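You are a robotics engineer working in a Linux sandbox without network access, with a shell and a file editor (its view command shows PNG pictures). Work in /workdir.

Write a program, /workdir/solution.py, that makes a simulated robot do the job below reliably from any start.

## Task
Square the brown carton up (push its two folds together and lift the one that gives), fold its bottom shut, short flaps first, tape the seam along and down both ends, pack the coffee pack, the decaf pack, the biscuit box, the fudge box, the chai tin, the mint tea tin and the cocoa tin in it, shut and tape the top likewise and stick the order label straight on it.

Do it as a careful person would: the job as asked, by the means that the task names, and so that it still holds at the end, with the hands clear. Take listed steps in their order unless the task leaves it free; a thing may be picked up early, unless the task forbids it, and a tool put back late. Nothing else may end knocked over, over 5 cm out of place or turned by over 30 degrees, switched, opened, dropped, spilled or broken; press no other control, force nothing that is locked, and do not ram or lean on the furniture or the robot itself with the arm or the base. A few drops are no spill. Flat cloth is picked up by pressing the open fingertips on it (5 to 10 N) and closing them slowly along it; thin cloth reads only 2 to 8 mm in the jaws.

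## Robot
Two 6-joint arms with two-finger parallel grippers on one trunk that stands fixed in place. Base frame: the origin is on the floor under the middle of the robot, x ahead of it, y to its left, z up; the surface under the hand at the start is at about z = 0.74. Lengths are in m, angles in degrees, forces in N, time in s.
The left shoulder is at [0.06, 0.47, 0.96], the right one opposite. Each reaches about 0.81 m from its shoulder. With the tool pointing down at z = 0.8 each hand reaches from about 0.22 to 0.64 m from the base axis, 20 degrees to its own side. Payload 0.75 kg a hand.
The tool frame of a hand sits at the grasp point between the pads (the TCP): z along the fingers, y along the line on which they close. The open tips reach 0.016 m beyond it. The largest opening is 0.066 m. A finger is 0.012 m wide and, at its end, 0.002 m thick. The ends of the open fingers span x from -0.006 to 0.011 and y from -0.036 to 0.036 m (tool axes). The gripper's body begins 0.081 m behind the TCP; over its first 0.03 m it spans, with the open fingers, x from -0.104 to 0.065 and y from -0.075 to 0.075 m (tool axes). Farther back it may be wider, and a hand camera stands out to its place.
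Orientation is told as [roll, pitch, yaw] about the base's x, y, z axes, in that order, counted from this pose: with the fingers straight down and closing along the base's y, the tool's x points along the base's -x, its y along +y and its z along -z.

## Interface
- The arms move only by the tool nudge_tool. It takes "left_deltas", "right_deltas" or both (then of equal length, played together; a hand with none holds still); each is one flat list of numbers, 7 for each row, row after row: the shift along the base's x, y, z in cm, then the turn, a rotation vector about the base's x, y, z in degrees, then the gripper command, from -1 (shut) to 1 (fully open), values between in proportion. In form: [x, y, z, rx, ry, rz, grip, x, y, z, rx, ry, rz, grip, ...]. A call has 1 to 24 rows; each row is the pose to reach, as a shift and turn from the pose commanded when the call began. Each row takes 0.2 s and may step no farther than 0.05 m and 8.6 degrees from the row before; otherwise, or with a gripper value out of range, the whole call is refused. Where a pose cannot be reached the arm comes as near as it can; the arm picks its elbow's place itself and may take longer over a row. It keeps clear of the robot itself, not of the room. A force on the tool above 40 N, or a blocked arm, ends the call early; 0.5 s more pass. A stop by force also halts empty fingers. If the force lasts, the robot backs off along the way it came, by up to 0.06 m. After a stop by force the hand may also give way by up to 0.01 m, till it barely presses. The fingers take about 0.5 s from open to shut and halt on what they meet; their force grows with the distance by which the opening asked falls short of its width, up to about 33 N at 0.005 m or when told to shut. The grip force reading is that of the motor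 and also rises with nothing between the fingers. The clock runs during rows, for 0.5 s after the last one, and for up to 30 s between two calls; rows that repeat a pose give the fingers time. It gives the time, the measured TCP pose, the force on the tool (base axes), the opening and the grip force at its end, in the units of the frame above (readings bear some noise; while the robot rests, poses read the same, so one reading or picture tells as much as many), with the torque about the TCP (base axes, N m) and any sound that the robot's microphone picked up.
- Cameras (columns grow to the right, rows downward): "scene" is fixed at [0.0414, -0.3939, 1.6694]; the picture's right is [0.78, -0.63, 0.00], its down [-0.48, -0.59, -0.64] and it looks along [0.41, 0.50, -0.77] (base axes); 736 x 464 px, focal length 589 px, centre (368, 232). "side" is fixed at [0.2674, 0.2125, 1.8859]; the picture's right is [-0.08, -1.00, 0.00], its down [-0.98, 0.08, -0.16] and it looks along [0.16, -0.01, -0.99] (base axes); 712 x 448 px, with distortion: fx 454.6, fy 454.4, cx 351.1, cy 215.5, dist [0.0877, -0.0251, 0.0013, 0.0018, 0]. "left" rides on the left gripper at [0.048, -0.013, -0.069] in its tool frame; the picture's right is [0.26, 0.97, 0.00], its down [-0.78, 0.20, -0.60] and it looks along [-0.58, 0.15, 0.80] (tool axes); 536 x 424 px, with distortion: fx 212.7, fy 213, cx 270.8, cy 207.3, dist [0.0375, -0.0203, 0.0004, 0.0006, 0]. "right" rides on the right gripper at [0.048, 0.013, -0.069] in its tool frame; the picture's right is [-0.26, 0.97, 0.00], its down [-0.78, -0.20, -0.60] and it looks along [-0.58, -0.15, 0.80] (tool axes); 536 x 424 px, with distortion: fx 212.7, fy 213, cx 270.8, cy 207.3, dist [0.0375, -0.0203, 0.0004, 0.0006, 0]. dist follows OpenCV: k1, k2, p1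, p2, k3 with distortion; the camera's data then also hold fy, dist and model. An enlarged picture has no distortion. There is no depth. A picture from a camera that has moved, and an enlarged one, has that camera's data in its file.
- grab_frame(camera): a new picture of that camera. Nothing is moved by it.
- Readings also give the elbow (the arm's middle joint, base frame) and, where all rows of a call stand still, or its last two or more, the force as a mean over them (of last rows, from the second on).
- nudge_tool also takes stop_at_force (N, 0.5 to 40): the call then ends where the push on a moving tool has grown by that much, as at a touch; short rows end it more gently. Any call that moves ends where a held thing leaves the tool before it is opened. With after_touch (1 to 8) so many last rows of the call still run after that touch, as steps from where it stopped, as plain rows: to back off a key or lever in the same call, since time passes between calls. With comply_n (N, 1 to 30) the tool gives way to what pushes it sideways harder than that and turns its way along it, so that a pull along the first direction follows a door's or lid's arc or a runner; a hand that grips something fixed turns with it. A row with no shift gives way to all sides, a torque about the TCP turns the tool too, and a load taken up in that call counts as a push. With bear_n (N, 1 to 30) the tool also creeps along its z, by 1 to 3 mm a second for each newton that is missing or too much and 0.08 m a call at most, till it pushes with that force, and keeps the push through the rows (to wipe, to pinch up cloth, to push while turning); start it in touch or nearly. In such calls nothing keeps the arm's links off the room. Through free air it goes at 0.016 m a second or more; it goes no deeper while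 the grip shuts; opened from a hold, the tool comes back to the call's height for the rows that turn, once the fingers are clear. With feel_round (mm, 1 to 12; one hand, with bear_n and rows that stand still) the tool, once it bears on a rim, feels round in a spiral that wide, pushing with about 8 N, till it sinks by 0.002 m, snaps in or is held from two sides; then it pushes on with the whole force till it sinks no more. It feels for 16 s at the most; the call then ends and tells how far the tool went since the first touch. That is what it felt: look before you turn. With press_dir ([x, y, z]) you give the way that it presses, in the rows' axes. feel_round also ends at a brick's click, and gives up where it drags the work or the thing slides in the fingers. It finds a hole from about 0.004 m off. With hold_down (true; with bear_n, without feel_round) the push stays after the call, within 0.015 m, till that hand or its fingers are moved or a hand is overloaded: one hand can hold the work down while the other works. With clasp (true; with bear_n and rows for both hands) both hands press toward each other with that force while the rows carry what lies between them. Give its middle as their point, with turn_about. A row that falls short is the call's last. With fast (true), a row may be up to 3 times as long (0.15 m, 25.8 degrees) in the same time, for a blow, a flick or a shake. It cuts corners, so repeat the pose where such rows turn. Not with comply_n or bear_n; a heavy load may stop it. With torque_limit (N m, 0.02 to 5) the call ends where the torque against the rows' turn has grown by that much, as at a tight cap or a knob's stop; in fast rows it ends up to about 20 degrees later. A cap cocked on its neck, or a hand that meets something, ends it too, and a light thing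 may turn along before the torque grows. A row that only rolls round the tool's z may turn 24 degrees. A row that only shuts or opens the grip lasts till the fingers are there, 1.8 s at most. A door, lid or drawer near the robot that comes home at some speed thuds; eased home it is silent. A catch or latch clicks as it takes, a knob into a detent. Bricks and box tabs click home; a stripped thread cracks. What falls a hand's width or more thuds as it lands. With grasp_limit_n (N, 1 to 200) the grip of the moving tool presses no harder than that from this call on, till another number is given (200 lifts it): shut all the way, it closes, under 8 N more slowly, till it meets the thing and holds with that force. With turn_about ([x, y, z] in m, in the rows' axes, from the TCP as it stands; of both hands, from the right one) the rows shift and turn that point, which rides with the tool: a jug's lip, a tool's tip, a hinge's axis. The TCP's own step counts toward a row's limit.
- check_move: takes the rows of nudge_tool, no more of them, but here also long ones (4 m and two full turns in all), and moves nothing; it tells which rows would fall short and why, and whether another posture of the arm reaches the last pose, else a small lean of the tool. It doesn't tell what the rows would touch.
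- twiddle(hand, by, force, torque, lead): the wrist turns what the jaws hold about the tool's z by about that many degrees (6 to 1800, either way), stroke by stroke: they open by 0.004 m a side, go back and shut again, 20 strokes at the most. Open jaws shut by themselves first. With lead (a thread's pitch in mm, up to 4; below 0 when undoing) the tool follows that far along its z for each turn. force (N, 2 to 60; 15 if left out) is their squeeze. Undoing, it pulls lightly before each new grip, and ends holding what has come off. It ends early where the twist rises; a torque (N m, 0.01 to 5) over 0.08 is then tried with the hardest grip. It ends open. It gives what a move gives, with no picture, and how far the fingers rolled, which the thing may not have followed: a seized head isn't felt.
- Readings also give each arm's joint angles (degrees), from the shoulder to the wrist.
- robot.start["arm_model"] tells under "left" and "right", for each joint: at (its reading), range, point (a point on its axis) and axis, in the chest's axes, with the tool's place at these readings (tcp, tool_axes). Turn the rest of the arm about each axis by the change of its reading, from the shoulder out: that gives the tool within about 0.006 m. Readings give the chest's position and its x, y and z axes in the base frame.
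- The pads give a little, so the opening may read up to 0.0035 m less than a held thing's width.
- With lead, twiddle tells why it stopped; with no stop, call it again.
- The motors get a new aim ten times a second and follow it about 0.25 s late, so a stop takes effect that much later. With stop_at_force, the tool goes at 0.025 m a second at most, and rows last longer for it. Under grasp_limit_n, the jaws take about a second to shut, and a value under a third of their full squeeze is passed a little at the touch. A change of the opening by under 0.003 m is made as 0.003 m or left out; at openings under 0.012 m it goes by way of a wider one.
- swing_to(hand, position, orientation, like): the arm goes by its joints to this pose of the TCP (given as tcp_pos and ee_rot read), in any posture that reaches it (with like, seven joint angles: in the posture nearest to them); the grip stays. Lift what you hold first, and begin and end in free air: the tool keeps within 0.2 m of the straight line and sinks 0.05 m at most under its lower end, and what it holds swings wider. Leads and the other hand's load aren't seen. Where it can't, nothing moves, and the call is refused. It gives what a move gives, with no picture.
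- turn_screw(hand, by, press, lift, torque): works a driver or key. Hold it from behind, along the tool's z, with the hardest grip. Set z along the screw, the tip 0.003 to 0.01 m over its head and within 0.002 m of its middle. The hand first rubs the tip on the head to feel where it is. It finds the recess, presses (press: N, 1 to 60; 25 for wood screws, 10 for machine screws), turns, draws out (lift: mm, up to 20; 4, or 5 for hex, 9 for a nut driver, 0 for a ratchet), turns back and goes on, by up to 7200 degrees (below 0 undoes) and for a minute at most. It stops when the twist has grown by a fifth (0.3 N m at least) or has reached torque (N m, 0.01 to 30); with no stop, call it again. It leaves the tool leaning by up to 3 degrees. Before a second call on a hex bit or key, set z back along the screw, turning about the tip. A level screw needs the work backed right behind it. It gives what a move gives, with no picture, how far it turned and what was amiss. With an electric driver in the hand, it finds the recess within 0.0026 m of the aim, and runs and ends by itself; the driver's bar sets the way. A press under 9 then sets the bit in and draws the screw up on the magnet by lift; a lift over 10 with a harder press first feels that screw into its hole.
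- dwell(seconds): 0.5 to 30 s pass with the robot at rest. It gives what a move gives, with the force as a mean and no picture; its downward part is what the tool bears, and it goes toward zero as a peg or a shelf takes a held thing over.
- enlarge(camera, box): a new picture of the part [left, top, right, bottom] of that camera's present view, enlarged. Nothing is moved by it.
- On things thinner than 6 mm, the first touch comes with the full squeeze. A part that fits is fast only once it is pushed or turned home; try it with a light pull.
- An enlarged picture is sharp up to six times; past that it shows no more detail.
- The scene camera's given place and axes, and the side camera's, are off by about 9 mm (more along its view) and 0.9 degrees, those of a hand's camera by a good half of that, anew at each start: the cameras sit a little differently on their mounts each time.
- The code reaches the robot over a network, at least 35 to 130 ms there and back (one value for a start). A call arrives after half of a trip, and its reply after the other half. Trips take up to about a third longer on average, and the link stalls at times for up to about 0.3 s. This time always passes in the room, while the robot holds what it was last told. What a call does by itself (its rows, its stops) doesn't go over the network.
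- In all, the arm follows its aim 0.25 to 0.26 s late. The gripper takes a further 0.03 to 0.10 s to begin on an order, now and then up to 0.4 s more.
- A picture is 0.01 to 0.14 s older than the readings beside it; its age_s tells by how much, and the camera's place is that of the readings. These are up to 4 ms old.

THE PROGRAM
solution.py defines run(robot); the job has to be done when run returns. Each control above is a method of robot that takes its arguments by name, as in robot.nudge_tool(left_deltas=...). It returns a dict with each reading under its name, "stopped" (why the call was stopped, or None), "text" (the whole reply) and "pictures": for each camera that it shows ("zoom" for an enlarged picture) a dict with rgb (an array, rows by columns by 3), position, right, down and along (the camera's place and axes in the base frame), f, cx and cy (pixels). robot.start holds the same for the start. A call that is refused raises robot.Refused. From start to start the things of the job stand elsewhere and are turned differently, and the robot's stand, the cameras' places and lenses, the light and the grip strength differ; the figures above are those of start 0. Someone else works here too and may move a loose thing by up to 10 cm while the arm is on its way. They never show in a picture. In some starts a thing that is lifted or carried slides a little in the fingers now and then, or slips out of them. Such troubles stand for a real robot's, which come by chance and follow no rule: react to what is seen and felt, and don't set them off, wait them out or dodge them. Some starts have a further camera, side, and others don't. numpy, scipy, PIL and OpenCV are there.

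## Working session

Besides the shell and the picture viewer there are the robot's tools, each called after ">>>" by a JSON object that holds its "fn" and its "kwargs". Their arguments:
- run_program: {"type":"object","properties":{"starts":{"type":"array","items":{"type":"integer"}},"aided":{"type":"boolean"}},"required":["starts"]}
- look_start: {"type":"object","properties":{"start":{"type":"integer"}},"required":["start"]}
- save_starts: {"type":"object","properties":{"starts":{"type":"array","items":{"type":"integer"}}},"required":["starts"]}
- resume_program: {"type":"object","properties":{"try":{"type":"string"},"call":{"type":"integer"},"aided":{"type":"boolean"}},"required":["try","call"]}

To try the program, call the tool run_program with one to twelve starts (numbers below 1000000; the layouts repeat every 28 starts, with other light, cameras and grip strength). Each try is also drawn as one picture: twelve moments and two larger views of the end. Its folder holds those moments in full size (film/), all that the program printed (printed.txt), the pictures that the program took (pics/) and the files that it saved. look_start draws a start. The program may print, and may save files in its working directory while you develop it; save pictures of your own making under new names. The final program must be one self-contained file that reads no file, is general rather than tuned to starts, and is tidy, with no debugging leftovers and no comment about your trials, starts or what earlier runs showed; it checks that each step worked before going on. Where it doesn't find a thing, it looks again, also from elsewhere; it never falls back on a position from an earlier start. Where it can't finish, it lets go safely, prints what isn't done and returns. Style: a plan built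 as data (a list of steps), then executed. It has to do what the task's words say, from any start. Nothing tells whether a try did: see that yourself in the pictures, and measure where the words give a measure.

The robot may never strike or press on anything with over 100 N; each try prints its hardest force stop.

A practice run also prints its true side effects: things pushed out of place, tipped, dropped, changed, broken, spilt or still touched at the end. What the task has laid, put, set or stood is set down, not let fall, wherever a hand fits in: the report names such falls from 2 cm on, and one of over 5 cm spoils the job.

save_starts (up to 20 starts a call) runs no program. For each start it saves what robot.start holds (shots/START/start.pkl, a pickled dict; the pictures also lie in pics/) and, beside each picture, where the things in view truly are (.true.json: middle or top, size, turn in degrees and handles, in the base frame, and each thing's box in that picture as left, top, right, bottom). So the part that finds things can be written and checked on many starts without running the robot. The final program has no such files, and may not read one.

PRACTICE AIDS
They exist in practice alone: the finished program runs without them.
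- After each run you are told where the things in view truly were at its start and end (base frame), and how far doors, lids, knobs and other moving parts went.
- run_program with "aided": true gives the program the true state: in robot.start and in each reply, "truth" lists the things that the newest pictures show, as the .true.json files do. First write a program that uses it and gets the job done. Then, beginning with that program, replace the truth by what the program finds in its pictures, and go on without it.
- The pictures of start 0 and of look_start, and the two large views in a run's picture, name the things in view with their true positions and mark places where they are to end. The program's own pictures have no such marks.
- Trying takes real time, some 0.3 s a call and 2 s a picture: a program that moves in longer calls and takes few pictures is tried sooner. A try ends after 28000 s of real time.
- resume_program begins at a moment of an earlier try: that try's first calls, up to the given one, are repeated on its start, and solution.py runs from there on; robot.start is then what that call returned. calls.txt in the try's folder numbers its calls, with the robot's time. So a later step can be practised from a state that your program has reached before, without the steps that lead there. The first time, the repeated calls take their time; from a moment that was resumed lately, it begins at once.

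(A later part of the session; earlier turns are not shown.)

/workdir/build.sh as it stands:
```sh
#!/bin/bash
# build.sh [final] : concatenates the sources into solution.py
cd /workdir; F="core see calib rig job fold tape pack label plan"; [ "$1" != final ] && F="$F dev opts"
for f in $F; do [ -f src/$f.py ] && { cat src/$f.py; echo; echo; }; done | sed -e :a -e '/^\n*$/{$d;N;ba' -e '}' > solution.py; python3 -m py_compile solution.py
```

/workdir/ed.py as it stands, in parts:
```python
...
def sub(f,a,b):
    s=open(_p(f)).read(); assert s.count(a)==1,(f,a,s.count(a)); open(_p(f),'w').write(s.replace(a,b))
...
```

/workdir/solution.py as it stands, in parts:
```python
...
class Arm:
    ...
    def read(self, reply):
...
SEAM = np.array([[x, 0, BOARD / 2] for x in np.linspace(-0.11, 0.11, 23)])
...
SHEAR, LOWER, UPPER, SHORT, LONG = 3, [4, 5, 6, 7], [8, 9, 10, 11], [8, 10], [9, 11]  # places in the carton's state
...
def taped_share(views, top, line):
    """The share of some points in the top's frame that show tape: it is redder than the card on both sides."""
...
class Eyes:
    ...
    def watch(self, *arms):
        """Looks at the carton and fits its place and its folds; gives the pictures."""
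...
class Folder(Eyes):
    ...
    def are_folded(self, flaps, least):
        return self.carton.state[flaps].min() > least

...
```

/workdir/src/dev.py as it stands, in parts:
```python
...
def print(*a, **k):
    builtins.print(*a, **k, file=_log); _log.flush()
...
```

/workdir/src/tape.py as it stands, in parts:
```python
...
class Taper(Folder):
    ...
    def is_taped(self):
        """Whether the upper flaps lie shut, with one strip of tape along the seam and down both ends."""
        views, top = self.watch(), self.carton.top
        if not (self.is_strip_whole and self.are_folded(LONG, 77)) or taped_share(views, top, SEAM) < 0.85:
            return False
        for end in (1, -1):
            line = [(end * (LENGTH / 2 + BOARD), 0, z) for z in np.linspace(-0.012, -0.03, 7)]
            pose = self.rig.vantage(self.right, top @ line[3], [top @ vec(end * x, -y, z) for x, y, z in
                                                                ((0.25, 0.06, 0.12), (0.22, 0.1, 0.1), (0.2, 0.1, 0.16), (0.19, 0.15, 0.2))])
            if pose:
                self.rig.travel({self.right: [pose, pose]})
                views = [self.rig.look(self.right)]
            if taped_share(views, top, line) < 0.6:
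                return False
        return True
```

```bash
cd /workdir; sed -n 1,32p solution.py | cut -c1-200; grep -n "#" solution.py | cut -c1-175 | sed -n 1,80p; awk '{ if (length($0)>160) n++ } END {print n" long lines"}' solution.py; grep -n "print(" solution.py | cut -c1-140
```

```text
"""Squares up, shuts, tapes, packs and labels a carton with two arms, by what the hands' cameras show.

From the bottom up: geometry, a model of the soft arms, finding things in pictures, calibration, moving,
the job's steps with their checks, and at the end the PLAN that lists them and `run`, which carries it out.
"""
import math
import re
from functools import partial
from itertools import product
import numpy as np
import cv2
from scipy.spatial.transform import Rotation
from scipy.spatial import ConvexHull

# ---------------------------------------------------------------- geometry

X, Y, Z = np.eye(3)
DOWN = np.diag([-1.0, 1.0, -1.0])


def vec(*a):
    return np.array(a, float)


def unit(v):
    v = np.asarray(v, float)
    return v / np.linalg.norm(v)


def norm(v):
    return float(np.linalg.norm(v))

15:# ---------------------------------------------------------------- geometry
114:# ---------------------------------------------------------------- arms
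117:JOINT_DRAG = vec(0.13, 0.62, 0.40, 0.28, 0.18, 0.22)  # degrees by which friction holds each joint back
118:JOINT_STIFFNESS = vec(1.25, 5.5, 4.8, 1.0, 2.1, 0.8)  # N m for each degree
119:MOST_GIVE = 7.0  # degrees; a joint that lags more counts as blocked
120:# the corners of the hand's rail, its two cameras and its motor, in tool axes
125:# balls (x, y, z, radius) that cover one finger, counted from its pad, and the rest of the hand, in tool axes
130:BEAM_FRONT, BEAM_TOP, SHOULDER_RADIUS = 0.174, 0.85, 0.095  # the beam that carries the arms, and their feet on it
261:# ---------------------------------------------------------------- pictures
358:# ---------------------------------------------------------------- shapes
492:SPANS, HINGES = vec(WIDTH, LENGTH, WIDTH, LENGTH), vec(0.047, 0.051, 0.047, 0.051)  # of the walls toward +x, +y, -x and -y
495:FLAT = 2  # the angle between the walls of the flat carton
496:SHEAR, LOWER, UPPER, SHORT, LONG = 3, [4, 5, 6, 7], [8, 9, 10, 11], [8, 10], [9, 11]  # places in the carton's state
557:# ---------------------------------------------------------------- fitting
690:    rim = max(2, 0.5 / norm(views[0].pose.p - thing.pose.p))  # from close by, a rounded edge shows pale
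741:# ---------------------------------------------------------------- calibration
743:BENCH = ((0.2, -0.7), (0.8, 0.8))  # the part of the table that the arms can work on
828:# ---------------------------------------------------------------- moving
831:JOINT_SWEEP = vec(1, 1, 1, 0.6, 0.6, 0.55)  # how much each joint moves the hand, by comparison
1074:# ---------------------------------------------------------------- the job: looking
1076:# pairs of places from which the two hands look round: x, y, z and turns about x, y, z from pointing down
1085:# the table, the beam that carries the arms, and what stands at the table's back
1087:UNSEEN = (Pose((0.5, 0, TABLE)), (0.6, 1.6, 0.16))  # what may stand on the table before it has been looked over
1088:# places from which a hand looks at the carton (ahead of it, to the hand's side of it, height), each with others in its stead
1093:SPOT = vec(0.39, -0.05)  # where both hands reach all round the carton
1312:# ---------------------------------------------------------------- the job: the carton
1469:            carton.expect([0, 1], carton.state[:2] + 0.008 * across[:2])  # the left fingertip keeps its hold on the table
1689:            roll, likely = roll + step, 0.2 * (tilt + step)  # it tends to swing back by itself
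1703:# ---------------------------------------------------------------- the job: taping
1707:ROLLER = 0.012  # its radius
1708:TAIL = 0.043  # how far the tape goes down each end
1950:# ---------------------------------------------------------------- the job: packing
1953:# the goods' places in the carton, in three rows; they may lie a little farther out along their row
1991:        gaps = (vec(LENGTH, WIDTH) / 2 - np.abs(hull[:, :2])).min(1) + 0.005 * (HAND_HULL[:, 2] < -0.1)  # what comes later only brushes the flaps aside
2256:# ---------------------------------------------------------------- the job: the label
2258:LABEL_PLACE = Pose((0, -0.04, BOARD / 2))  # on the carton's top, beside the seam
2259:LABEL_BEND = vec(-0.019, 0, 0)  # where the label bends when its free end is raised
2361:# ---------------------------------------------------------------- the plan
2399:# stages: what is to be done, the steps that do it, and the check that tells whether it is
2418:TRIES, PATIENCE = 5, 450  # how often a stage is tried, and for how many seconds each time
1 long lines
2435:            print("%s: it didn't work" % name)
2437:            print("%s: %s" % (name, trouble))
2445:            print("Not done: " + "; ".join(name for name, _, _ in PLAN[done:]))
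2450:                print("letting go: %s" % trouble)
2452:    print("Done.")
```

```bash
cd /workdir; cat > /tmp/unused.py <<'E'
import ast,re,collections
src=open('/workdir/solution.py').read(); t=ast.parse(src)
names=[n.name for n in ast.walk(t) if isinstance(n,(ast.FunctionDef,ast.ClassDef))]
names+=[x.id for n in t.body if isinstance(n,ast.Assign) for tg in n.targets for x in ast.walk(tg) if isinstance(x,ast.Name)]
names+=[(a.asname or a.name) for n in t.body if isinstance(n,(ast.Import,ast.ImportFrom)) for a in n.names]
print([n for n in set(names) if len(re.findall(r'\b%s\b'%re.escape(n),src))<2])
E
python3 /tmp/unused.py; cat src/label.py | sed -n 1,103p
```

```text
['__matmul__']
# ---------------------------------------------------------------- the job: the label

LABEL_PLACE = Pose((0, -0.04, BOARD / 2))  # on the carton's top, beside the seam
LABEL_BEND = vec(-0.019, 0, 0)  # where the label bends when its free end is raised


class Labeller(Packer):
    """Takes the label from its feeder and sticks it on."""

    is_laid = False

    def lookalikes(self):
        """Those and the label, once it hides a part of the carton."""
        return super().lookalikes() + ([self.carton.top @ LABEL_PLACE @ block((0.13, 0.09, 0.001))] if self.is_laid else [])

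    def take_label(self):
        """Pinches the label's free end, bending it up, and peels the label off its feeder."""
        rig, right, label = self.rig, self.right, self.label
        sheet = lambda short=0.0: label.pose @ Pose((-short, 0, label.size[2]))
        beside = lambda frame, grip, *way: [frame @ Pose((x, 0, z)) @ grip for x, z in way]
        coming, leaving = [(-0.08, 0.05), (-0.04, -0.012), (-0.004, -0.012)], [(-0.02, 0.004), (-0.07, 0.045), (-0.09, 0.105)]

        def plan():
            room, options = rig.clearance(right, 0.03, self.obstacles(label)), []
            for tilt, skew, roll in product((30, 35, 42), (10, -10, 20, -20, 30, -30), (1, -1)):
                grip = Pose(LABEL_BEND, rot(Y, tilt)) @ fingertip(-0.022 * X, rot(Z, skew) @ tool_axes(X, roll * Z))
                scores = [ease(right, beside(sheet(), grip, *coming, *leaving), room),
                          ease(right, beside(self.carton.top @ LABEL_PLACE, grip, (0.024, 0.1), (0, 0), (-0.06, 0.04)))]
                options.append((less(all(scores) and sum(scores) or None, abs(tilt - 35) / 3 + abs(skew) / 10), grip))
            grip = best_of(options, "take the label")
            return {right: beside(sheet(), grip, coming[0])}, grip

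        self.stand_back(self.left)
        grip = self.approach(label, plan)
        self.size_up_label()
        rig.move(right, right.aim, right.aim, *beside(sheet(), grip, coming[1]), grip=jaws(0.03), speed=0.1, grasp_limit_n=200)
        rig.settle(right)
        for short in (0, 0.01, 0.02):
            rig.move(right, *beside(sheet(short), grip, coming[2]), speed=0.05)
            rig.settle(right)
            rig.push(right, sheet(short) @ grip, grip=-1, hold=3)
            if right.opening < 0.003:
                right.carry(label, (Pose(label.size[2] * Z) @ grip).inv())
                return rig.push(right, *beside(sheet(short), grip, *leaving))
            rig.grip(right, 0.03)
        raise Failed("the fingers catch the label's feeder")

    def size_up_label(self):
        """Fits the label's height too to a close look, since at that slant a small error in the hand's height puts it far off."""
        label, known = self.label, self.label.state
        label.arrange(np.r_[known, 0])
        if refine([self.rig.look(self.right)], label, (0.03, 0.03, 6, 0.02)) < 0.7:
            label.arrange(known)
        label.state = label.state[:3]

    def has_label(self):
        """Whether the hand has pinched the label and the feeder shows it no more."""
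        known = self.label.state
        if refine([self.rig.look(self.right)], self.label) > 0.7:
            self.right.carry()
        self.label.arrange(known)
        return self.right.holds is self.label

    def finger_on_label(self, x, z=0.0):
        return self.carton.top @ LABEL_PLACE @ fingertip(vec(x, 0, z), tool_axes(lean(52, -80), -X))

    def lay_label(self):
        """Lays the hanging label down from its far end, and holds it with one finger while the other hand lets go."""
        rig, left, right, finger = self.rig, self.left, self.right, self.finger_on_label
        if not right.holds:
            return
        grip = Pose(-self.label.size[2] * Z) @ right.in_hand.inv()
        hand = lambda *way: [self.carton.top @ LABEL_PLACE @ Pose((x, 0, z)) @ grip for x, z in way]
        rig.travel({right: hand((0.024, 0.11))}, speed=0.15, spin=30)
        if not self.confirm(self.carton, [rig.look(left)]):
            self.watch(left)
        rig.move(right, *hand((0.024, 0.077)), speed=0.1)
        rig.settle(right)
        rig.push(right, *hand((0.024, 0.052), (0.008, 0.027), (-0.001, 0.007)))
        right.carry()
        self.is_laid = True
        rig.travel({left: [finger(0.03, 0.05), finger(0.03, 0.015)]}, grip=-1)
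        rig.settle(left)
        rig.push(left, finger(0.03), load=-8 * Z)
        rig.grip(right, 0.01, hold=2)
        rig.push(right, *hand((-0.016, 0.007), (-0.034, 0.009), (-0.064, 0.04)))
        rig.move(left, finger(0.03, 0.03))

    def smooth_label(self):
        rig, left, finger = self.rig, self.left, self.finger_on_label
        self.stand_back(self.right)
        rig.travel({left: [finger(0.045, 0.03), finger(0.045, 0.015)]}, grip=-1)
        rig.push(left, finger(0.045), finger(0.0), finger(-0.045), load=-8 * Z)
        rig.move(left, finger(-0.045, 0.05))

    def is_labelled(self):
        """Whether the label lies flat and straight on the carton's top."""
        self.stand_back(*self.arms)
        views, top = [self.rig.look(arm) for arm in self.arms], self.carton.top @ Pose(Z * BOARD / 2)
        stuck = order_label(top.p[2] - TABLE)
        if not self.pick_out(stuck, views, around(top.p, 0.1)):
            return False
        return abs(wrap(stuck.state[2] - self.carton.state[2], 90)) < 6
```

```bash
cd /workdir; cat > /tmp/e.py <<'E'
from ed import *
sub('tape.py','''        """Whether the upper flaps lie shut, with one strip of tape along the seam and down both ends."""
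        views, top = self.watch(), self.carton.top
        if not (self.is_strip_whole and self.are_folded(LONG, 77)) or taped_share(views, top, SEAM) < 0.85:
''','''        """Whether the upper flaps lie shut, with tape along the seam and down both ends: in one strip or, at the last, in overlapping ones."""
        views, top = self.watch(), self.carton.top
        if not ((self.is_strip_whole or self.attempt > 3) and self.are_folded(LONG, 77)) or taped_share(views, top, SEAM) < 0.85:
''')
E
cat ed.py | head -20; ./py /tmp/e.py; ./build.sh final; diff solution.py old/final_v5.py; cp solution.py old/final_v6.py
```

```text
def _p(f): return '/workdir/src/'+f+('' if f.endswith('.py') else '.py')
def sub(f,a,b):
    s=open(_p(f)).read(); assert s.count(a)==1,(f,a,s.count(a)); open(_p(f),'w').write(s.replace(a,b))
def cut(f,a,b,new):
    """replace from marker a up to marker b (None: the end)"""
    s=open(_p(f)).read(); i=s.index(a); j=s.index(b,i) if b else len(s); open(_p(f),'w').write(s[:i]+new+s[j:])
1934c1934
<         """Whether the upper flaps lie shut, with tape along the seam and down both ends: in one strip or, at the last, in overlapping ones."""
---
>         """Whether the upper flaps lie shut, with one strip of tape along the seam and down both ends."""
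1936c1936
<         if not ((self.is_strip_whole or self.attempt > 3) and self.are_folded(LONG, 77)) or taped_share(views, top, SEAM) < 0.85:
---
>         if not (self.is_strip_whole and self.are_folded(LONG, 77)) or taped_share(views, top, SEAM) < 0.85:
```

>>> {"fn": "run_program", "kwargs": {"starts": [149,150,151,152,153,154,155,156,157,158,159,160]}}

```text
start 149: the program ran to its end; ended at 1053 s after 672 calls; force stops 0; side effects: none; picture: runs/221_start149/film.png
truly, at the start (base frame, m): brown carton middle [0.413, 0.019, 0.742], turned -91.0 degrees; coffee pack middle [0.328, 0.225, 0.757], turned -6.0 degrees; brown carton inside top [0.369, 0.019, 0.828], turned -91.0 degrees; decaf pack middle [0.419, 0.219, 0.757], turned -88.0 degrees; biscuit box middle [0.539, 0.229, 0.755], turned 94.0 degrees; fudge box middle [0.476, 0.345, 0.754], turned 92.0 degrees; chai tin middle [0.347, 0.406, 0.758], turned -111.0 degrees; mint tea tin middle [0.659, 0.369, 0.758], turned -123.0 degrees; cocoa tin middle [0.562, 0.368, 0.758], turned -120.0 degrees; order label middle [0.73, -0.354, 0.815], turned -76.0 degrees; brown carton front bottom flap middle [0.319, 0.02, 0.742], turned to 0.0 degrees (shut 90.0, open 0.0); brown carton left bottom flap middle [0.324, 0.055, 0.749], turned to 0.0 degrees (shut 90.0, open 0.0); brown carton back bottom flap middle [0.318, -0.15, 0.752], turned to 0.0 degrees (shut 90.0, open 0.0); brown carton left wall middle [0.414, 0.054, 0.749], turned to 2.0 degrees (shut 90.0, open 0.0); brown carton back wall middle [0.411, -0.151, 0.752], turned to 178.0 degrees (shut 90.0, open 0.0); brown carton left top flap middle [0.504, 0.053, 0.749], turned to 0.0 degrees (shut 90.0, open 0.0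)
truly, at the end (base frame, m): brown carton middle [0.419, 0.022, 0.792], turned -21.0 degrees; coffee pack middle [0.36, 0.016, 0.764], turned -21.0 degrees; decaf pack middle [0.462, -0.023, 0.764], turned -21.0 degrees; biscuit box middle [0.318, -0.1, 0.762], turned 159.0 degrees; fudge box middle [0.413, -0.136, 0.761], turned 159.0 degrees; chai tin middle [0.449, -0.086, 0.765], turned 159.0 degrees; mint tea tin middle [0.387, -0.062, 0.761], turned -111.0 degrees; cocoa tin middle [0.339, -0.042, 0.765], turned -111.0 degrees; order label middle [0.377, -0.104, 0.845], turned -111.0 degrees; brown carton back top flap middle [0.377, -0.102, 0.843], turned to 90.2 degrees (shut 90.0, open 0.0); brown carton front top flap middle [0.403, -0.019, 0.843], turned to 90.2 degrees (shut 90.0, open 0.0); brown carton left top flap middle [0.317, -0.031, 0.839], turned to 90.0 degrees (shut 90.0, open 0.0); brown carton back wall middle [0.362, -0.142, 0.792], turned to 91.8 degrees (shut 90.0, open 0.0); brown carton right top flap middle [0.463, -0.089, 0.839], turned to 90.0 degrees (shut 90.0, open 0.0); brown carton left wall middle [0.276, -0.017, 0.792], turned to 88.2 degrees (shut 90.0, open 0.0); red tape gun middle [0.46, -0.426, 0.769], turned 10.0 degrees
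truly, parts that move: brown carton front bottom flap turns from 90 (shut) to 0 (open) degrees: 0 at the start, 0 to 90.4 on the way, 90 at the end; brown carton left bottom flap turns from 90 (shut) to 0 (open) degrees: 0 at the start, 0 to 153.5 on the way, 89.7 at the end; brown carton back bottom flap turns from 90 (shut) to 0 (open) degrees: 0 at the start, -0.8 to 90.4 on the way, 90 at the end; brown carton left wall turns from 90 (shut) to 0 (open) degrees: 2 at the start, 2 to 135 on the way, 88.2 at the end; brown carton back wall turns from 90 (shut) to 0 (open) degrees: 178 at the start, 45 to 178 on the way, 91.8 at the end; brown carton left top flap turns from 90 (shut) to 0 (open) degrees: 0 at the start, 0 to 129.5 on the way, 90 at the end; brown carton front top flap turns from 90 (shut) to 0 (open) degrees: 0 at the start, 0 to 90.3 on the way, 90.2 at the end; brown carton back top flap turns from 90 (shut) to 0 (open) degrees: 0 at the start, -2.8 to 90.3 on the way, 90.2 at the end
Done.

start 150: the program ran to its end; ended at 1069 s after 700 calls; force stops 1, the hardest at 40 N; side effects: none; picture: runs/221_start150/film.png
truly, at the start (base frame, m): brown carton middle [0.45, 0.115, 0.742], turned -90.0 degrees; coffee pack middle [0.318, 0.311, 0.757], turned 126.0 degrees; brown carton inside top [0.405, 0.115, 0.828], turned -90.0 degrees; decaf pack middle [0.425, 0.33, 0.757], turned -92.0 degrees; biscuit box middle [0.677, 0.221, 0.755], turned -89.0 degrees; fudge box middle [0.663, 0.393, 0.754], turned -169.0 degrees; chai tin middle [0.341, 0.417, 0.758], turned -91.0 degrees; mint tea tin middle [0.512, 0.537, 0.758], turned -115.0 degrees; cocoa tin middle [0.43, 0.463, 0.758], turned -116.0 degrees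; order label middle [0.695, -0.27, 0.815], turned -90.0 degrees; brown carton back bottom flap middle [0.356, -0.055, 0.752], turned to 0.0 degrees (shut 90.0, open 0.0); brown carton front bottom flap middle [0.356, 0.115, 0.742], turned to 0.0 degrees (shut 90.0, open 0.0); brown carton left bottom flap middle [0.36, 0.15, 0.749], turned to 0.0 degrees (shut 90.0, open 0.0); brown carton back wall middle [0.45, -0.055, 0.752], turned to 178.0 degrees (shut 90.0, open 0.0); brown carton left wall middle [0.45, 0.15, 0.749], turned to 2.0 degrees (shut 90.0, open 0.0); brown carton back top flap middle [0.544, -0.055, 0.752], turned to 0.0 degrees (shut 90.0, open 0.0)
truly, at the end (base frame, m): brown carton middle [0.432, 0.032, 0.792], turned -18.0 degrees; coffee pack middle [0.378, 0.021, 0.764], turned 164.0 degrees; brown carton inside top [0.405, -0.05, 0.748], turned -18.0 degrees; decaf pack middle [0.484, -0.012, 0.764], turned -18.0 degrees; biscuit box middle [0.341, -0.095, 0.762], turned -18.0 degrees; fudge box middle [0.444, -0.129, 0.761], turned 162.0 degrees; chai tin middle [0.475, -0.075, 0.765], turned 163.0 degrees; mint tea tin middle [0.415, -0.057, 0.761], turned -108.0 degrees; cocoa tin middle [0.361, -0.039, 0.765], turned -107.0 degrees; order label middle [0.396, -0.091, 0.845], turned -108.0 degrees; brown carton back top flap middle [0.397, -0.094, 0.843], turned to 90.2 degrees (shut 90.0, open 0.0); brown carton front top flap middle [0.419, -0.009, 0.843], turned to 90.2 degrees (shut 90.0, open 0.0); red tape gun middle [0.463, -0.327, 0.769], turned 10.0 degrees; brown carton left top flap middle [0.334, -0.025, 0.839], turned to 90.0 degrees (shut 90.0, open 0.0); brown carton right top flap middle [0.482, -0.077, 0.839], turned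 to 90.0 degrees (shut 90.0, open 0.0); brown carton back wall middle [0.384, -0.135, 0.792], turned to 92.2 degrees (shut 90.0, open 0.0)
truly, parts that move: brown carton back bottom flap turns from 90 (shut) to 0 (open) degrees: 0 at the start, -0.8 to 90.4 on the way, 90 at the end; brown carton front bottom flap turns from 90 (shut) to 0 (open) degrees: 0 at the start, 0 to 90.4 on the way, 90 at the end; brown carton left bottom flap turns from 90 (shut) to 0 (open) degrees: 0 at the start, 0 to 155.1 on the way, 89.7 at the end; brown carton back wall turns from 90 (shut) to 0 (open) degrees: 178 at the start, 45 to 178 on the way, 92.2 at the end; brown carton left wall turns from 90 (shut) to 0 (open) degrees: 2 at the start, 2 to 135 on the way, 87.8 at the end; brown carton back top flap turns from 90 (shut) to 0 (open) degrees: 0 at the start, -0.6 to 90.3 on the way, 90.2 at the end; brown carton front top flap turns from 90 (shut) to 0 (open) degrees: 0 at the start, -1.3 to 90.3 on the way, 90.2 at the end; brown carton left top flap turns from 90 (shut) to 0 (open) degrees: 0 at the start, 0 to 129.5 on the way, 90 at the end
Done.

start 151: the program ran to its end; ended at 1124 s after 744 calls; force stops 0; side effects: none; picture: runs/221_start151/film.png
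truly, at the start (base frame, m): coffee pack middle [0.471, 0.331, 0.757], turned -152.0 degrees; brown carton inside top [0.405, -0.085, 0.828], turned -90.0 degrees; decaf pack middle [0.344, 0.332, 0.757], turned 161.0 degrees; biscuit box middle [0.667, -0.175, 0.755], turned 141.0 degrees; fudge box middle [0.679, 0.134, 0.754], turned -100.0 degrees; chai tin middle [0.315, 0.248, 0.758], turned -9.0 degrees; mint tea tin middle [0.387, 0.203, 0.758], turned -152.0 degrees; cocoa tin middle [0.542, 0.08, 0.758], turned -92.0 degrees; order label middle [0.695, -0.47, 0.815], turned -90.0 degrees; brown carton left bottom flap middle [0.36, -0.05, 0.749], turned to 0.0 degrees (shut 90.0, open 0.0); brown carton front bottom flap middle [0.356, -0.085, 0.742], turned to 0.0 degrees (shut 90.0, open 0.0); brown carton left wall middle [0.45, -0.05, 0.749], turned to 2.0 degrees (shut 90.0, open 0.0); brown carton back bottom flap middle [0.356, -0.255, 0.752], turned to 0.0 degrees (shut 90.0, open 0.0); brown carton right bottom flap middle [0.36, -0.29, 0.745], turned to -0.0 degrees (shut 90.0, open 0.0); brown carton back wall middle [0.45, -0.255, 0.752], turned to 178.0 degrees (shut 90.0, open 0.0); brown carton left top flap middle [0.54, -0.05, 0.749], turned to 0.0 degrees (shut 90.0, open 0.0)
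truly, at the end (base frame, m): brown carton middle [0.425, 0.032, 0.792], turned -21.0 degrees; coffee pack middle [0.371, 0.025, 0.764], turned 159.0 degrees; brown carton inside top [0.394, -0.049, 0.748], turned -21.0 degrees; decaf pack middle [0.473, -0.014, 0.764], turned -21.0 degrees; biscuit box middle [0.325, -0.089, 0.762], turned -21.0 degrees; fudge box middle [0.423, -0.127, 0.761], turned -21.0 degrees; chai tin middle [0.458, -0.075, 0.765], turned 159.0 degrees; mint tea tin middle [0.399, -0.054, 0.761], turned 158.0 degrees; cocoa tin middle [0.348, -0.033, 0.765], turned 158.0 degrees; order label middle [0.381, -0.088, 0.845], turned -111.0 degrees; brown carton back top flap middle [0.383, -0.092, 0.843], turned to 90.2 degrees (shut 90.0, open 0.0); brown carton front top flap middle [0.41, -0.008, 0.843], turned to 90.2 degrees (shut 90.0, open 0.0); brown carton right top flap middle [0.47, -0.079, 0.839], turned to 90.0 degrees (shut 90.0, open 0.0); brown carton back wall middle [0.368, -0.132, 0.792], turned to 91.8 degrees (shut 90.0, open 0.0); brown carton left top flap middle [0.324, -0.021, 0.839], turned to 90.0 degrees (shut 90.0, open 0.0); brown carton right wall middle [0.51, -0.094, 0.792], turned to 88.2 degrees (shut 90.0, open 0.0)
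truly, parts that move: brown carton left bottom flap turns from 90 (shut) to 0 (open) degrees: 0 at the start, 0 to 154.1 on the way, 89.7 at the end; brown carton front bottom flap turns from 90 (shut) to 0 (open) degrees: 0 at the start, 0 to 90.4 on the way, 90 at the end; brown carton left wall turns from 90 (shut) to 0 (open) degrees: 2 at the start, 2 to 135 on the way, 88.2 at the end; brown carton back bottom flap turns from 90 (shut) to 0 (open) degrees: 0 at the start, -0.7 to 90.4 on the way, 90 at the end; brown carton right bottom flap turns from 90 (shut) to 0 (open) degrees: -0 at the start, -0 to 153.1 on the way, 89.7 at the end; brown carton back wall turns from 90 (shut) to 0 (open) degrees: 178 at the start, 45 to 178 on the way, 91.8 at the end; brown carton left top flap turns from 90 (shut) to 0 (open) degrees: 0 at the start, 0 to 129.5 on the way, 90 at the end; brown carton front top flap turns from 90 (shut) to 0 (open) degrees: 0 at the start, 0 to 90.3 on the way, 90.2 at the end
Done.

start 152: the program ran to its end; ended at 1061 s after 709 calls; force stops 0; side effects: none; picture: runs/221_start152/film.png
truly, at the start (base frame, m): brown carton middle [0.404, -0.045, 0.742], turned -87.0 degrees; coffee pack middle [0.385, 0.144, 0.757], turned -180.0 degrees; brown carton inside top [0.359, -0.047, 0.828], turned -87.0 degrees; decaf pack middle [0.41, 0.261, 0.757], turned -63.0 degrees; biscuit box middle [0.573, 0.379, 0.755], turned 175.0 degrees; fudge box middle [0.581, 0.043, 0.754], turned 75.0 degrees; chai tin middle [0.292, 0.343, 0.758], turned -31.0 degrees; mint tea tin middle [0.555, 0.261, 0.758], turned -97.0 degrees; cocoa tin middle [0.501, 0.178, 0.758], turned 166.0 degrees; order label middle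 [0.758, -0.345, 0.815], turned -107.0 degrees; brown carton left bottom flap middle [0.312, -0.015, 0.749], turned to 0.0 degrees (shut 90.0, open 0.0); brown carton front bottom flap middle [0.31, -0.05, 0.742], turned to 0.0 degrees (shut 90.0, open 0.0); brown carton left wall middle [0.402, -0.01, 0.749], turned to 2.0 degrees (shut 90.0, open 0.0); brown carton back bottom flap middle [0.318, -0.22, 0.752], turned to 0.0 degrees (shut 90.0, open 0.0); brown carton back wall middle [0.412, -0.215, 0.752], turned to 178.0 degrees (shut 90.0, open 0.0); brown carton right bottom flap middle [0.324, -0.254, 0.745], turned to -0.0 degrees (shut 90.0, open 0.0)
truly, at the end (base frame, m): brown carton middle [0.426, 0.032, 0.792], turned -22.0 degrees; coffee pack middle [0.375, 0.024, 0.764], turned 159.0 degrees; brown carton inside top [0.394, -0.049, 0.748], turned -22.0 degrees; decaf pack middle [0.47, -0.014, 0.764], turned -22.0 degrees; biscuit box middle [0.33, -0.091, 0.762], turned 158.0 degrees; fudge box middle [0.429, -0.13, 0.761], turned 158.0 degrees; chai tin middle [0.456, -0.077, 0.765], turned 68.0 degrees; mint tea tin middle [0.399, -0.053, 0.761], turned -112.0 degrees; cocoa tin middle [0.348, -0.034, 0.765], turned 158.0 degrees; order label middle [0.382, -0.088, 0.845], turned -112.0 degrees; brown carton back top flap middle [0.382, -0.091, 0.843], turned to 90.2 degrees (shut 90.0, open 0.0); brown carton front top flap middle [0.41, -0.008, 0.843], turned to 90.2 degrees (shut 90.0, open 0.0); brown carton right top flap middle [0.469, -0.08, 0.839], turned to 90.0 degrees (shut 90.0, open 0.0); brown carton back wall middle [0.366, -0.131, 0.792], turned to 91.7 degrees (shut 90.0, open 0.0); brown carton left top flap middle [0.323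, -0.02, 0.839], turned to 90.0 degrees (shut 90.0, open 0.0); red tape gun middle [0.413, -0.477, 0.769], turned 10.0 degrees
truly, parts that move: brown carton left bottom flap turns from 90 (shut) to 0 (open) degrees: 0 at the start, 0 to 154.1 on the way, 89.7 at the end; brown carton front bottom flap turns from 90 (shut) to 0 (open) degrees: 0 at the start, 0 to 90.4 on the way, 90 at the end; brown carton left wall turns from 90 (shut) to 0 (open) degrees: 2 at the start, 2 to 135 on the way, 88.3 at the end; brown carton back bottom flap turns from 90 (shut) to 0 (open) degrees: 0 at the start, -3.2 to 90.4 on the way, 90.1 at the end; brown carton back wall turns from 90 (shut) to 0 (open) degrees: 178 at the start, 45 to 178 on the way, 91.7 at the end; brown carton right bottom flap turns from 90 (shut) to 0 (open) degrees: -0 at the start, -0 to 152.9 on the way, 89.7 at the end; brown carton left top flap turns from 90 (shut) to 0 (open) degrees: 0 at the start, 0 to 129.4 on the way, 90 at the end; brown carton front top flap turns from 90 (shut) to 0 (open) degrees: 0 at the start, 0 to 90.3 on the way, 90.2 at the end
Done.

start 153: the program ran to its end; ended at 1064 s after 685 calls; force stops 0; side effects: none; picture: runs/221_start153/film.png
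truly, at the start (base frame, m): brown carton middle [0.45, 0.015, 0.742], turned -90.0 degrees; coffee pack middle [0.34, 0.23, 0.757], turned -87.0 degrees; brown carton inside top [0.405, 0.015, 0.828], turned -90.0 degrees; decaf pack middle [0.425, 0.23, 0.757], turned -92.0 degrees; biscuit box middle [0.51, 0.23, 0.755], turned -88.0 degrees; fudge box middle [0.61, 0.256, 0.754], turned 71.0 degrees; chai tin middle [0.452, 0.414, 0.758], turned 124.0 degrees; mint tea tin middle [0.642, 0.112, 0.758], turned -34.0 degrees; cocoa tin middle [0.323, 0.325, 0.758], turned -7.0 degrees; order label middle [0.695, -0.37, 0.815], turned -90.0 degrees; brown carton back bottom flap middle [0.356, -0.155, 0.752], turned to 0.0 degrees (shut 90.0, open 0.0); brown carton front bottom flap middle [0.356, 0.015, 0.742], turned to 0.0 degrees (shut 90.0, open 0.0); brown carton left bottom flap middle [0.36, 0.05, 0.749], turned to 0.0 degrees (shut 90.0, open 0.0); brown carton back wall middle [0.45, -0.155, 0.752], turned to 178.0 degrees (shut 90.0, open 0.0); brown carton right bottom flap middle [0.36, -0.19, 0.745], turned to -0.0 degrees (shut 90.0, open 0.0); brown carton left wall middle [0.45, 0.05, 0.749], turned to 2.0 degrees (shut 90.0, open 0.0)
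truly, at the end (base frame, m): brown carton middle [0.424, 0.029, 0.792], turned -21.0 degrees; coffee pack middle [0.369, 0.021, 0.764], turned -21.0 degrees; brown carton inside top [0.393, -0.052, 0.748], turned -21.0 degrees; decaf pack middle [0.479, -0.022, 0.764], turned -22.0 degrees; biscuit box middle [0.329, -0.094, 0.762], turned -21.0 degrees; fudge box middle [0.43, -0.132, 0.761], turned -21.0 degrees; chai tin middle [0.459, -0.079, 0.765], turned 72.0 degrees; mint tea tin middle [0.4, -0.056, 0.761], turned -21.0 degrees; cocoa tin middle [0.346, -0.036, 0.765], turned -21.0 degrees; order label middle [0.38, -0.093, 0.845], turned -112.0 degrees; brown carton back top flap middle [0.384, -0.095, 0.843], turned to 90.2 degrees (shut 90.0, open 0.0); brown carton front top flap middle [0.408, -0.011, 0.843], turned to 90.2 degrees (shut 90.0, open 0.0); brown carton right top flap middle [0.469, -0.082, 0.839], turned to 90.0 degrees (shut 90.0, open 0.0); brown carton left top flap middle [0.323, -0.024, 0.839], turned to 90.0 degrees (shut 90.0, open 0.0); brown carton back wall middle [0.368, -0.136, 0.792], turned to 92.2 degrees (shut 90.0, open 0.0); red tape gun middle [0.46, -0.426, 0.769], turned 10.0 degrees
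truly, parts that move: brown carton back bottom flap turns from 90 (shut) to 0 (open) degrees: 0 at the start, -0.6 to 90.4 on the way, 90 at the end; brown carton front bottom flap turns from 90 (shut) to 0 (open) degrees: 0 at the start, 0 to 90.4 on the way, 90 at the end; brown carton left bottom flap turns from 90 (shut) to 0 (open) degrees: 0 at the start, 0 to 154.5 on the way, 89.7 at the end; brown carton back wall turns from 90 (shut) to 0 (open) degrees: 178 at the start, 45 to 178 on the way, 92.2 at the end; brown carton right bottom flap turns from 90 (shut) to 0 (open) degrees: -0 at the start, -0 to 152.9 on the way, 89.7 at the end; brown carton left wall turns from 90 (shut) to 0 (open) degrees: 2 at the start, 2 to 135 on the way, 87.8 at the end; brown carton front top flap turns from 90 (shut) to 0 (open) degrees: 0 at the start, -0.7 to 90.3 on the way, 90.2 at the end; brown carton left top flap turns from 90 (shut) to 0 (open) degrees: 0 at the start, 0 to 129.5 on the way, 90 at the end
Done.

start 154: the program ran to its end; ended at 1027 s after 693 calls; force stops 0; side effects: none; picture: runs/221_start154/film.png
truly, at the start (base frame, m): brown carton middle [0.4, 0.065, 0.742], turned -90.0 degrees; coffee pack middle [0.358, 0.385, 0.757], turned -163.0 degrees; brown carton inside top [0.355, 0.065, 0.828], turned -90.0 degrees; decaf pack middle [0.623, 0.361, 0.757], turned -174.0 degrees; biscuit box middle [0.333, 0.485, 0.755], turned -90.0 degrees; fudge box middle [0.575, 0.464, 0.754], turned 37.0 degrees; chai tin middle [0.458, 0.279, 0.758], turned 102.0 degrees; mint tea tin middle [0.474, 0.482, 0.758], turned 23.0 degrees; cocoa tin middle [0.364, 0.285, 0.758], turned -137.0 degrees; order label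 middle [0.645, -0.32, 0.815], turned -90.0 degrees; brown carton back bottom flap middle [0.306, -0.105, 0.752], turned to 0.0 degrees (shut 90.0, open 0.0); brown carton front bottom flap middle [0.306, 0.065, 0.742], turned to 0.0 degrees (shut 90.0, open 0.0); brown carton left bottom flap middle [0.31, 0.1, 0.749], turned to 0.0 degrees (shut 90.0, open 0.0); brown carton back wall middle [0.4, -0.105, 0.752], turned to 178.0 degrees (shut 90.0, open 0.0); brown carton left wall middle [0.4, 0.1, 0.749], turned to 2.0 degrees (shut 90.0, open 0.0); brown carton back top flap middle [0.494, -0.105, 0.752], turned to 0.0 degrees (shut 90.0, open 0.0)
truly, at the end (base frame, m): brown carton middle [0.417, 0.03, 0.792], turned -21.0 degrees; coffee pack middle [0.365, 0.021, 0.764], turned 159.0 degrees; decaf pack middle [0.468, -0.02, 0.764], turned 158.0 degrees; biscuit box middle [0.318, -0.092, 0.762], turned -21.0 degrees; fudge box middle [0.425, -0.132, 0.761], turned -20.0 degrees; chai tin middle [0.454, -0.077, 0.765], turned 70.0 degrees; mint tea tin middle [0.393, -0.055, 0.761], turned -111.0 degrees; cocoa tin middle [0.342, -0.038, 0.765], turned -111.0 degrees; order label middle [0.375, -0.095, 0.845], turned -111.0 degrees; brown carton back top flap middle [0.376, -0.094, 0.843], turned to 90.2 degrees (shut 90.0, open 0.0); brown carton front top flap middle [0.401, -0.01, 0.843], turned to 90.2 degrees (shut 90.0, open 0.0); red tape gun middle [0.41, -0.381, 0.769], turned 6.0 degrees; brown carton right top flap middle [0.462, -0.081, 0.839], turned to 90.0 degrees (shut 90.0, open 0.0); brown carton left top flap middle [0.316, -0.022, 0.839], turned to 90.0 degrees (shut 90.0, open 0.0); brown carton back wall middle [0.361, -0.134, 0.792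], turned to 92.3 degrees (shut 90.0, open 0.0); brown carton left wall middle [0.275, -0.009, 0.792], turned to 87.7 degrees (shut 90.0, open 0.0)
truly, parts that move: brown carton back bottom flap turns from 90 (shut) to 0 (open) degrees: 0 at the start, -1.5 to 90.3 on the way, 90 at the end; brown carton front bottom flap turns from 90 (shut) to 0 (open) degrees: 0 at the start, -1.5 to 90.4 on the way, 90 at the end; brown carton left bottom flap turns from 90 (shut) to 0 (open) degrees: 0 at the start, 0 to 154.3 on the way, 89.7 at the end; brown carton back wall turns from 90 (shut) to 0 (open) degrees: 178 at the start, 45 to 178 on the way, 92.3 at the end; brown carton left wall turns from 90 (shut) to 0 (open) degrees: 2 at the start, 2 to 135 on the way, 87.7 at the end; brown carton back top flap turns from 90 (shut) to 0 (open) degrees: 0 at the start, -2 to 90.3 on the way, 90.2 at the end; brown carton front top flap turns from 90 (shut) to 0 (open) degrees: 0 at the start, -0.7 to 90.3 on the way, 90.2 at the end; brown carton left top flap turns from 90 (shut) to 0 (open) degrees: 0 at the start, 0 to 129.5 on the way, 90 at the end
Done.

start 155: the program ran to its end; ended at 1104 s after 698 calls; force stops 0; side effects: none; picture: runs/221_start155/film.png
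truly, at the start (base frame, m): brown carton middle [0.45, -0.085, 0.742], turned -90.0 degrees; coffee pack middle [0.476, 0.26, 0.757], turned -89.0 degrees; brown carton inside top [0.405, -0.085, 0.828], turned -90.0 degrees; decaf pack middle [0.485, 0.09, 0.757], turned -34.0 degrees; biscuit box middle [0.371, 0.337, 0.755], turned 103.0 degrees; fudge box middle [0.645, -0.138, 0.754], turned -174.0 degrees; chai tin middle [0.369, 0.115, 0.758], turned 56.0 degrees; mint tea tin middle [0.301, 0.243, 0.758], turned -176.0 degrees; cocoa tin middle [0.601, 0.315, 0.758], turned -2.0 degrees; order label middle [0.695, -0.47, 0.815], turned -90.0 degrees; brown carton left bottom flap middle [0.36, -0.05, 0.749], turned to 0.0 degrees (shut 90.0, open 0.0); brown carton front bottom flap middle [0.356, -0.085, 0.742], turned to 0.0 degrees (shut 90.0, open 0.0); brown carton left wall middle [0.45, -0.05, 0.749], turned to 2.0 degrees (shut 90.0, open 0.0); brown carton back bottom flap middle [0.356, -0.255, 0.752], turned to 0.0 degrees (shut 90.0, open 0.0); brown carton back wall middle [0.45, -0.255, 0.752], turned to 178.0 degrees (shut 90.0, open 0.0); brown carton left top flap middle [0.54, -0.05, 0.749], turned to 0.0 degrees (shut 90.0, open 0.0)
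truly, at the end (base frame, m): brown carton middle [0.417, 0.03, 0.792], turned -21.0 degrees; coffee pack middle [0.366, 0.022, 0.764], turned -22.0 degrees; brown carton inside top [0.386, -0.051, 0.748], turned -21.0 degrees; decaf pack middle [0.466, -0.017, 0.764], turned 159.0 degrees; biscuit box middle [0.322, -0.093, 0.762], turned 159.0 degrees; fudge box middle [0.422, -0.132, 0.761], turned 159.0 degrees; mint tea tin middle [0.392, -0.056, 0.761], turned 69.0 degrees; cocoa tin middle [0.345, -0.037, 0.765], turned -21.0 degrees; order label middle [0.375, -0.09, 0.845], turned -110.0 degrees; brown carton back top flap middle [0.376, -0.094, 0.843], turned to 90.2 degrees (shut 90.0, open 0.0); brown carton front top flap middle [0.401, -0.01, 0.843], turned to 90.2 degrees (shut 90.0, open 0.0); brown carton left top flap middle [0.316, -0.022, 0.839], turned to 90.0 degrees (shut 90.0, open 0.0); brown carton back wall middle [0.36, -0.134, 0.792], turned to 92.2 degrees (shut 90.0, open 0.0); brown carton right top flap middle [0.461, -0.082, 0.839], turned to 90.0 degrees (shut 90.0, open 0.0); brown carton left wall middle [0.275, -0.008, 0.792], turned to 87.8 degrees (shut 90.0, open 0.0); brown carton right wall middle [0.502, -0.096, 0.792], turned to 87.8 degrees (shut 90.0, open 0.0)
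truly, parts that move: brown carton left bottom flap turns from 90 (shut) to 0 (open) degrees: 0 at the start, 0 to 154.5 on the way, 89.7 at the end; brown carton front bottom flap turns from 90 (shut) to 0 (open) degrees: 0 at the start, 0 to 90.4 on the way, 90 at the end; brown carton left wall turns from 90 (shut) to 0 (open) degrees: 2 at the start, 2 to 135 on the way, 87.8 at the end; brown carton back bottom flap turns from 90 (shut) to 0 (open) degrees: 0 at the start, 0 to 90.4 on the way, 90 at the end; brown carton back wall turns from 90 (shut) to 0 (open) degrees: 178 at the start, 45 to 178 on the way, 92.2 at the end; brown carton left top flap turns from 90 (shut) to 0 (open) degrees: 0 at the start, 0 to 129.5 on the way, 90 at the end; brown carton front top flap turns from 90 (shut) to 0 (open) degrees: 0 at the start, 0 to 90.3 on the way, 90.2 at the end; brown carton back top flap turns from 90 (shut) to 0 (open) degrees: 0 at the start, -1.5 to 90.3 on the way, 90.2 at the end
Done.

start 156: the program ran to its end; ended at 1016 s after 699 calls; force stops 1, the hardest at 40 N; side effects: none; picture: runs/221_start156/film.png
truly, at the start (base frame, m): brown carton middle [0.416, 0.035, 0.742], turned -107.0 degrees; coffee pack middle [0.285, 0.236, 0.757], turned -83.0 degrees; brown carton inside top [0.373, 0.048, 0.828], turned -107.0 degrees; decaf pack middle [0.424, 0.29, 0.757], turned -80.0 degrees; biscuit box middle [0.545, 0.32, 0.755], turned -78.0 degrees; fudge box middle [0.629, 0.26, 0.754], turned -112.0 degrees; chai tin middle [0.674, 0.391, 0.758], turned -52.0 degrees; mint tea tin middle [0.438, 0.467, 0.758], turned 137.0 degrees; cocoa tin middle [0.34, 0.36, 0.758], turned -106.0 degrees; order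 label middle [0.643, -0.274, 0.815], turned -90.0 degrees; brown carton back wall middle [0.367, -0.127, 0.752], turned to 178.0 degrees (shut 90.0, open 0.0); brown carton back bottom flap middle [0.277, -0.1, 0.752], turned to 0.0 degrees (shut 90.0, open 0.0); brown carton front bottom flap middle [0.326, 0.063, 0.742], turned to 0.0 degrees (shut 90.0, open 0.0); brown carton left bottom flap middle [0.34, 0.095, 0.749], turned to 0.0 degrees (shut 90.0, open 0.0); brown carton left wall middle [0.426, 0.069, 0.749], turned to 2.0 degrees (shut 90.0, open 0.0); brown carton back top flap middle [0.457, -0.154, 0.752], turned to 0.0 degrees (shut 90.0, open 0.0)
truly, at the end (base frame, m): brown carton middle [0.434, 0.02, 0.792], turned -20.0 degrees; coffee pack middle [0.387, 0.009, 0.764], turned -20.0 degrees; brown carton inside top [0.405, -0.061, 0.748], turned -20.0 degrees; decaf pack middle [0.485, -0.027, 0.764], turned -20.0 degrees; biscuit box middle [0.346, -0.106, 0.762], turned -20.0 degrees; fudge box middle [0.446, -0.142, 0.761], turned 161.0 degrees; chai tin middle [0.481, -0.089, 0.765], turned -21.0 degrees; mint tea tin middle [0.417, -0.066, 0.761], turned 160.0 degrees; cocoa tin middle [0.356, -0.045, 0.765], turned -110.0 degrees; order label middle [0.398, -0.104, 0.845], turned -110.0 degrees; brown carton back top flap middle [0.396, -0.105, 0.843], turned to 90.2 degrees (shut 90.0, open 0.0); brown carton front top flap middle [0.42, -0.02, 0.843], turned to 90.2 degrees (shut 90.0, open 0.0); red tape gun middle [0.414, -0.378, 0.769], turned 7.0 degrees; brown carton right top flap middle [0.481, -0.09, 0.839], turned to 90.0 degrees (shut 90.0, open 0.0); brown carton back wall middle [0.381, -0.145, 0.792], turned to 92.1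 degrees (shut 90.0, open 0.0); brown carton left top flap middle [0.334, -0.035, 0.839], turned to 90.0 degrees (shut 90.0, open 0.0)
truly, parts that move: brown carton back wall turns from 90 (shut) to 0 (open) degrees: 178 at the start, 45 to 178 on the way, 92.1 at the end; brown carton back bottom flap turns from 90 (shut) to 0 (open) degrees: 0 at the start, -1.4 to 90.4 on the way, 90 at the end; brown carton front bottom flap turns from 90 (shut) to 0 (open) degrees: 0 at the start, -1.3 to 90.4 on the way, 90 at the end; brown carton left bottom flap turns from 90 (shut) to 0 (open) degrees: 0 at the start, 0 to 155.1 on the way, 89.7 at the end; brown carton left wall turns from 90 (shut) to 0 (open) degrees: 2 at the start, 2 to 135 on the way, 87.9 at the end; brown carton back top flap turns from 90 (shut) to 0 (open) degrees: 0 at the start, -0.4 to 90.3 on the way, 90.2 at the end; brown carton front top flap turns from 90 (shut) to 0 (open) degrees: 0 at the start, 0 to 90.3 on the way, 90.2 at the end; brown carton left top flap turns from 90 (shut) to 0 (open) degrees: 0 at the start, 0 to 129.5 on the way, 90 at the end
Done.

start 157: the program ran to its end; ended at 1085 s after 729 calls; force stops 1, the hardest at 40 N; side effects: none; picture: runs/221_start157/film.png
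truly, at the start (base frame, m): coffee pack middle [0.453, 0.272, 0.757], turned 76.0 degrees; brown carton inside top [0.421, 0.024, 0.828], turned -97.0 degrees; decaf pack middle [0.375, 0.28, 0.757], turned -92.0 degrees; biscuit box middle [0.468, 0.446, 0.755], turned -116.0 degrees; fudge box middle [0.6, 0.182, 0.754], turned -137.0 degrees; chai tin middle [0.289, 0.38, 0.758], turned 25.0 degrees; mint tea tin middle [0.359, 0.489, 0.758], turned -50.0 degrees; cocoa tin middle [0.582, 0.404, 0.758], turned -174.0 degrees; order label middle [0.645, -0.32, 0.815], turned -90.0 degrees; brown carton back bottom flap middle [0.35, -0.138, 0.752], turned to 0.0 degrees (shut 90.0, open 0.0); brown carton front bottom flap middle [0.372, 0.03, 0.742], turned to 0.0 degrees (shut 90.0, open 0.0); brown carton left bottom flap middle [0.38, 0.065, 0.749], turned to 0.0 degrees (shut 90.0, open 0.0); brown carton back wall middle [0.443, -0.15, 0.752], turned to 178.0 degrees (shut 90.0, open 0.0); brown carton left wall middle [0.47, 0.053, 0.749], turned to 2.0 degrees (shut 90.0, open 0.0); brown carton back top flap middle [0.536, -0.163, 0.752], turned to 0.0 degrees (shut 90.0, open 0.0); brown carton left top flap middle [0.559, 0.041, 0.749], turned to 0.0 degrees (shut 90.0, open 0.0)
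truly, at the end (base frame, m): brown carton middle [0.426, 0.027, 0.792], turned -21.0 degrees; coffee pack middle [0.371, 0.02, 0.764], turned -21.0 degrees; brown carton inside top [0.396, -0.054, 0.748], turned -21.0 degrees; decaf pack middle [0.478, -0.022, 0.764], turned -21.0 degrees; biscuit box middle [0.332, -0.097, 0.762], turned 160.0 degrees; fudge box middle [0.435, -0.135, 0.761], turned 159.0 degrees; chai tin middle [0.462, -0.08, 0.765], turned -111.0 degrees; mint tea tin middle [0.403, -0.061, 0.761], turned -21.0 degrees; cocoa tin middle [0.352, -0.039, 0.765], turned 159.0 degrees; order label middle [0.382, -0.092, 0.845], turned -110.0 degrees; brown carton back top flap middle [0.386, -0.097, 0.843], turned to 90.2 degrees (shut 90.0, open 0.0); brown carton front top flap middle [0.411, -0.013, 0.843], turned to 90.2 degrees (shut 90.0, open 0.0); red tape gun middle [0.415, -0.381, 0.769], turned 6.0 degrees; brown carton right top flap middle [0.472, -0.085, 0.839], turned to 90.0 degrees (shut 90.0, open 0.0); brown carton back wall middle [0.371, -0.138, 0.792], turned to 92.1 degrees (shut 90.0, open 0.0); brown carton left top flap middle [0.325, -0.026, 0.839], turned to 90.0 degrees (shut 90.0, open 0.0)
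truly, parts that move: brown carton back bottom flap turns from 90 (shut) to 0 (open) degrees: 0 at the start, -0.8 to 90.4 on the way, 90 at the end; brown carton front bottom flap turns from 90 (shut) to 0 (open) degrees: 0 at the start, 0 to 90.3 on the way, 90 at the end; brown carton left bottom flap turns from 90 (shut) to 0 (open) degrees: 0 at the start, 0 to 153.5 on the way, 89.7 at the end; brown carton back wall turns from 90 (shut) to 0 (open) degrees: 178 at the start, 45 to 178 on the way, 92.1 at the end; brown carton left wall turns from 90 (shut) to 0 (open) degrees: 2 at the start, 2 to 135 on the way, 87.9 at the end; brown carton back top flap turns from 90 (shut) to 0 (open) degrees: 0 at the start, -0.5 to 90.3 on the way, 90.2 at the end; brown carton left top flap turns from 90 (shut) to 0 (open) degrees: 0 at the start, 0 to 129.5 on the way, 90 at the end; brown carton front top flap turns from 90 (shut) to 0 (open) degrees: 0 at the start, -1 to 90.3 on the way, 90.2 at the end
Done.

start 158: the program ran to its end; ended at 1112 s after 719 calls; force stops 0; side effects: none; picture: runs/221_start158/film.png
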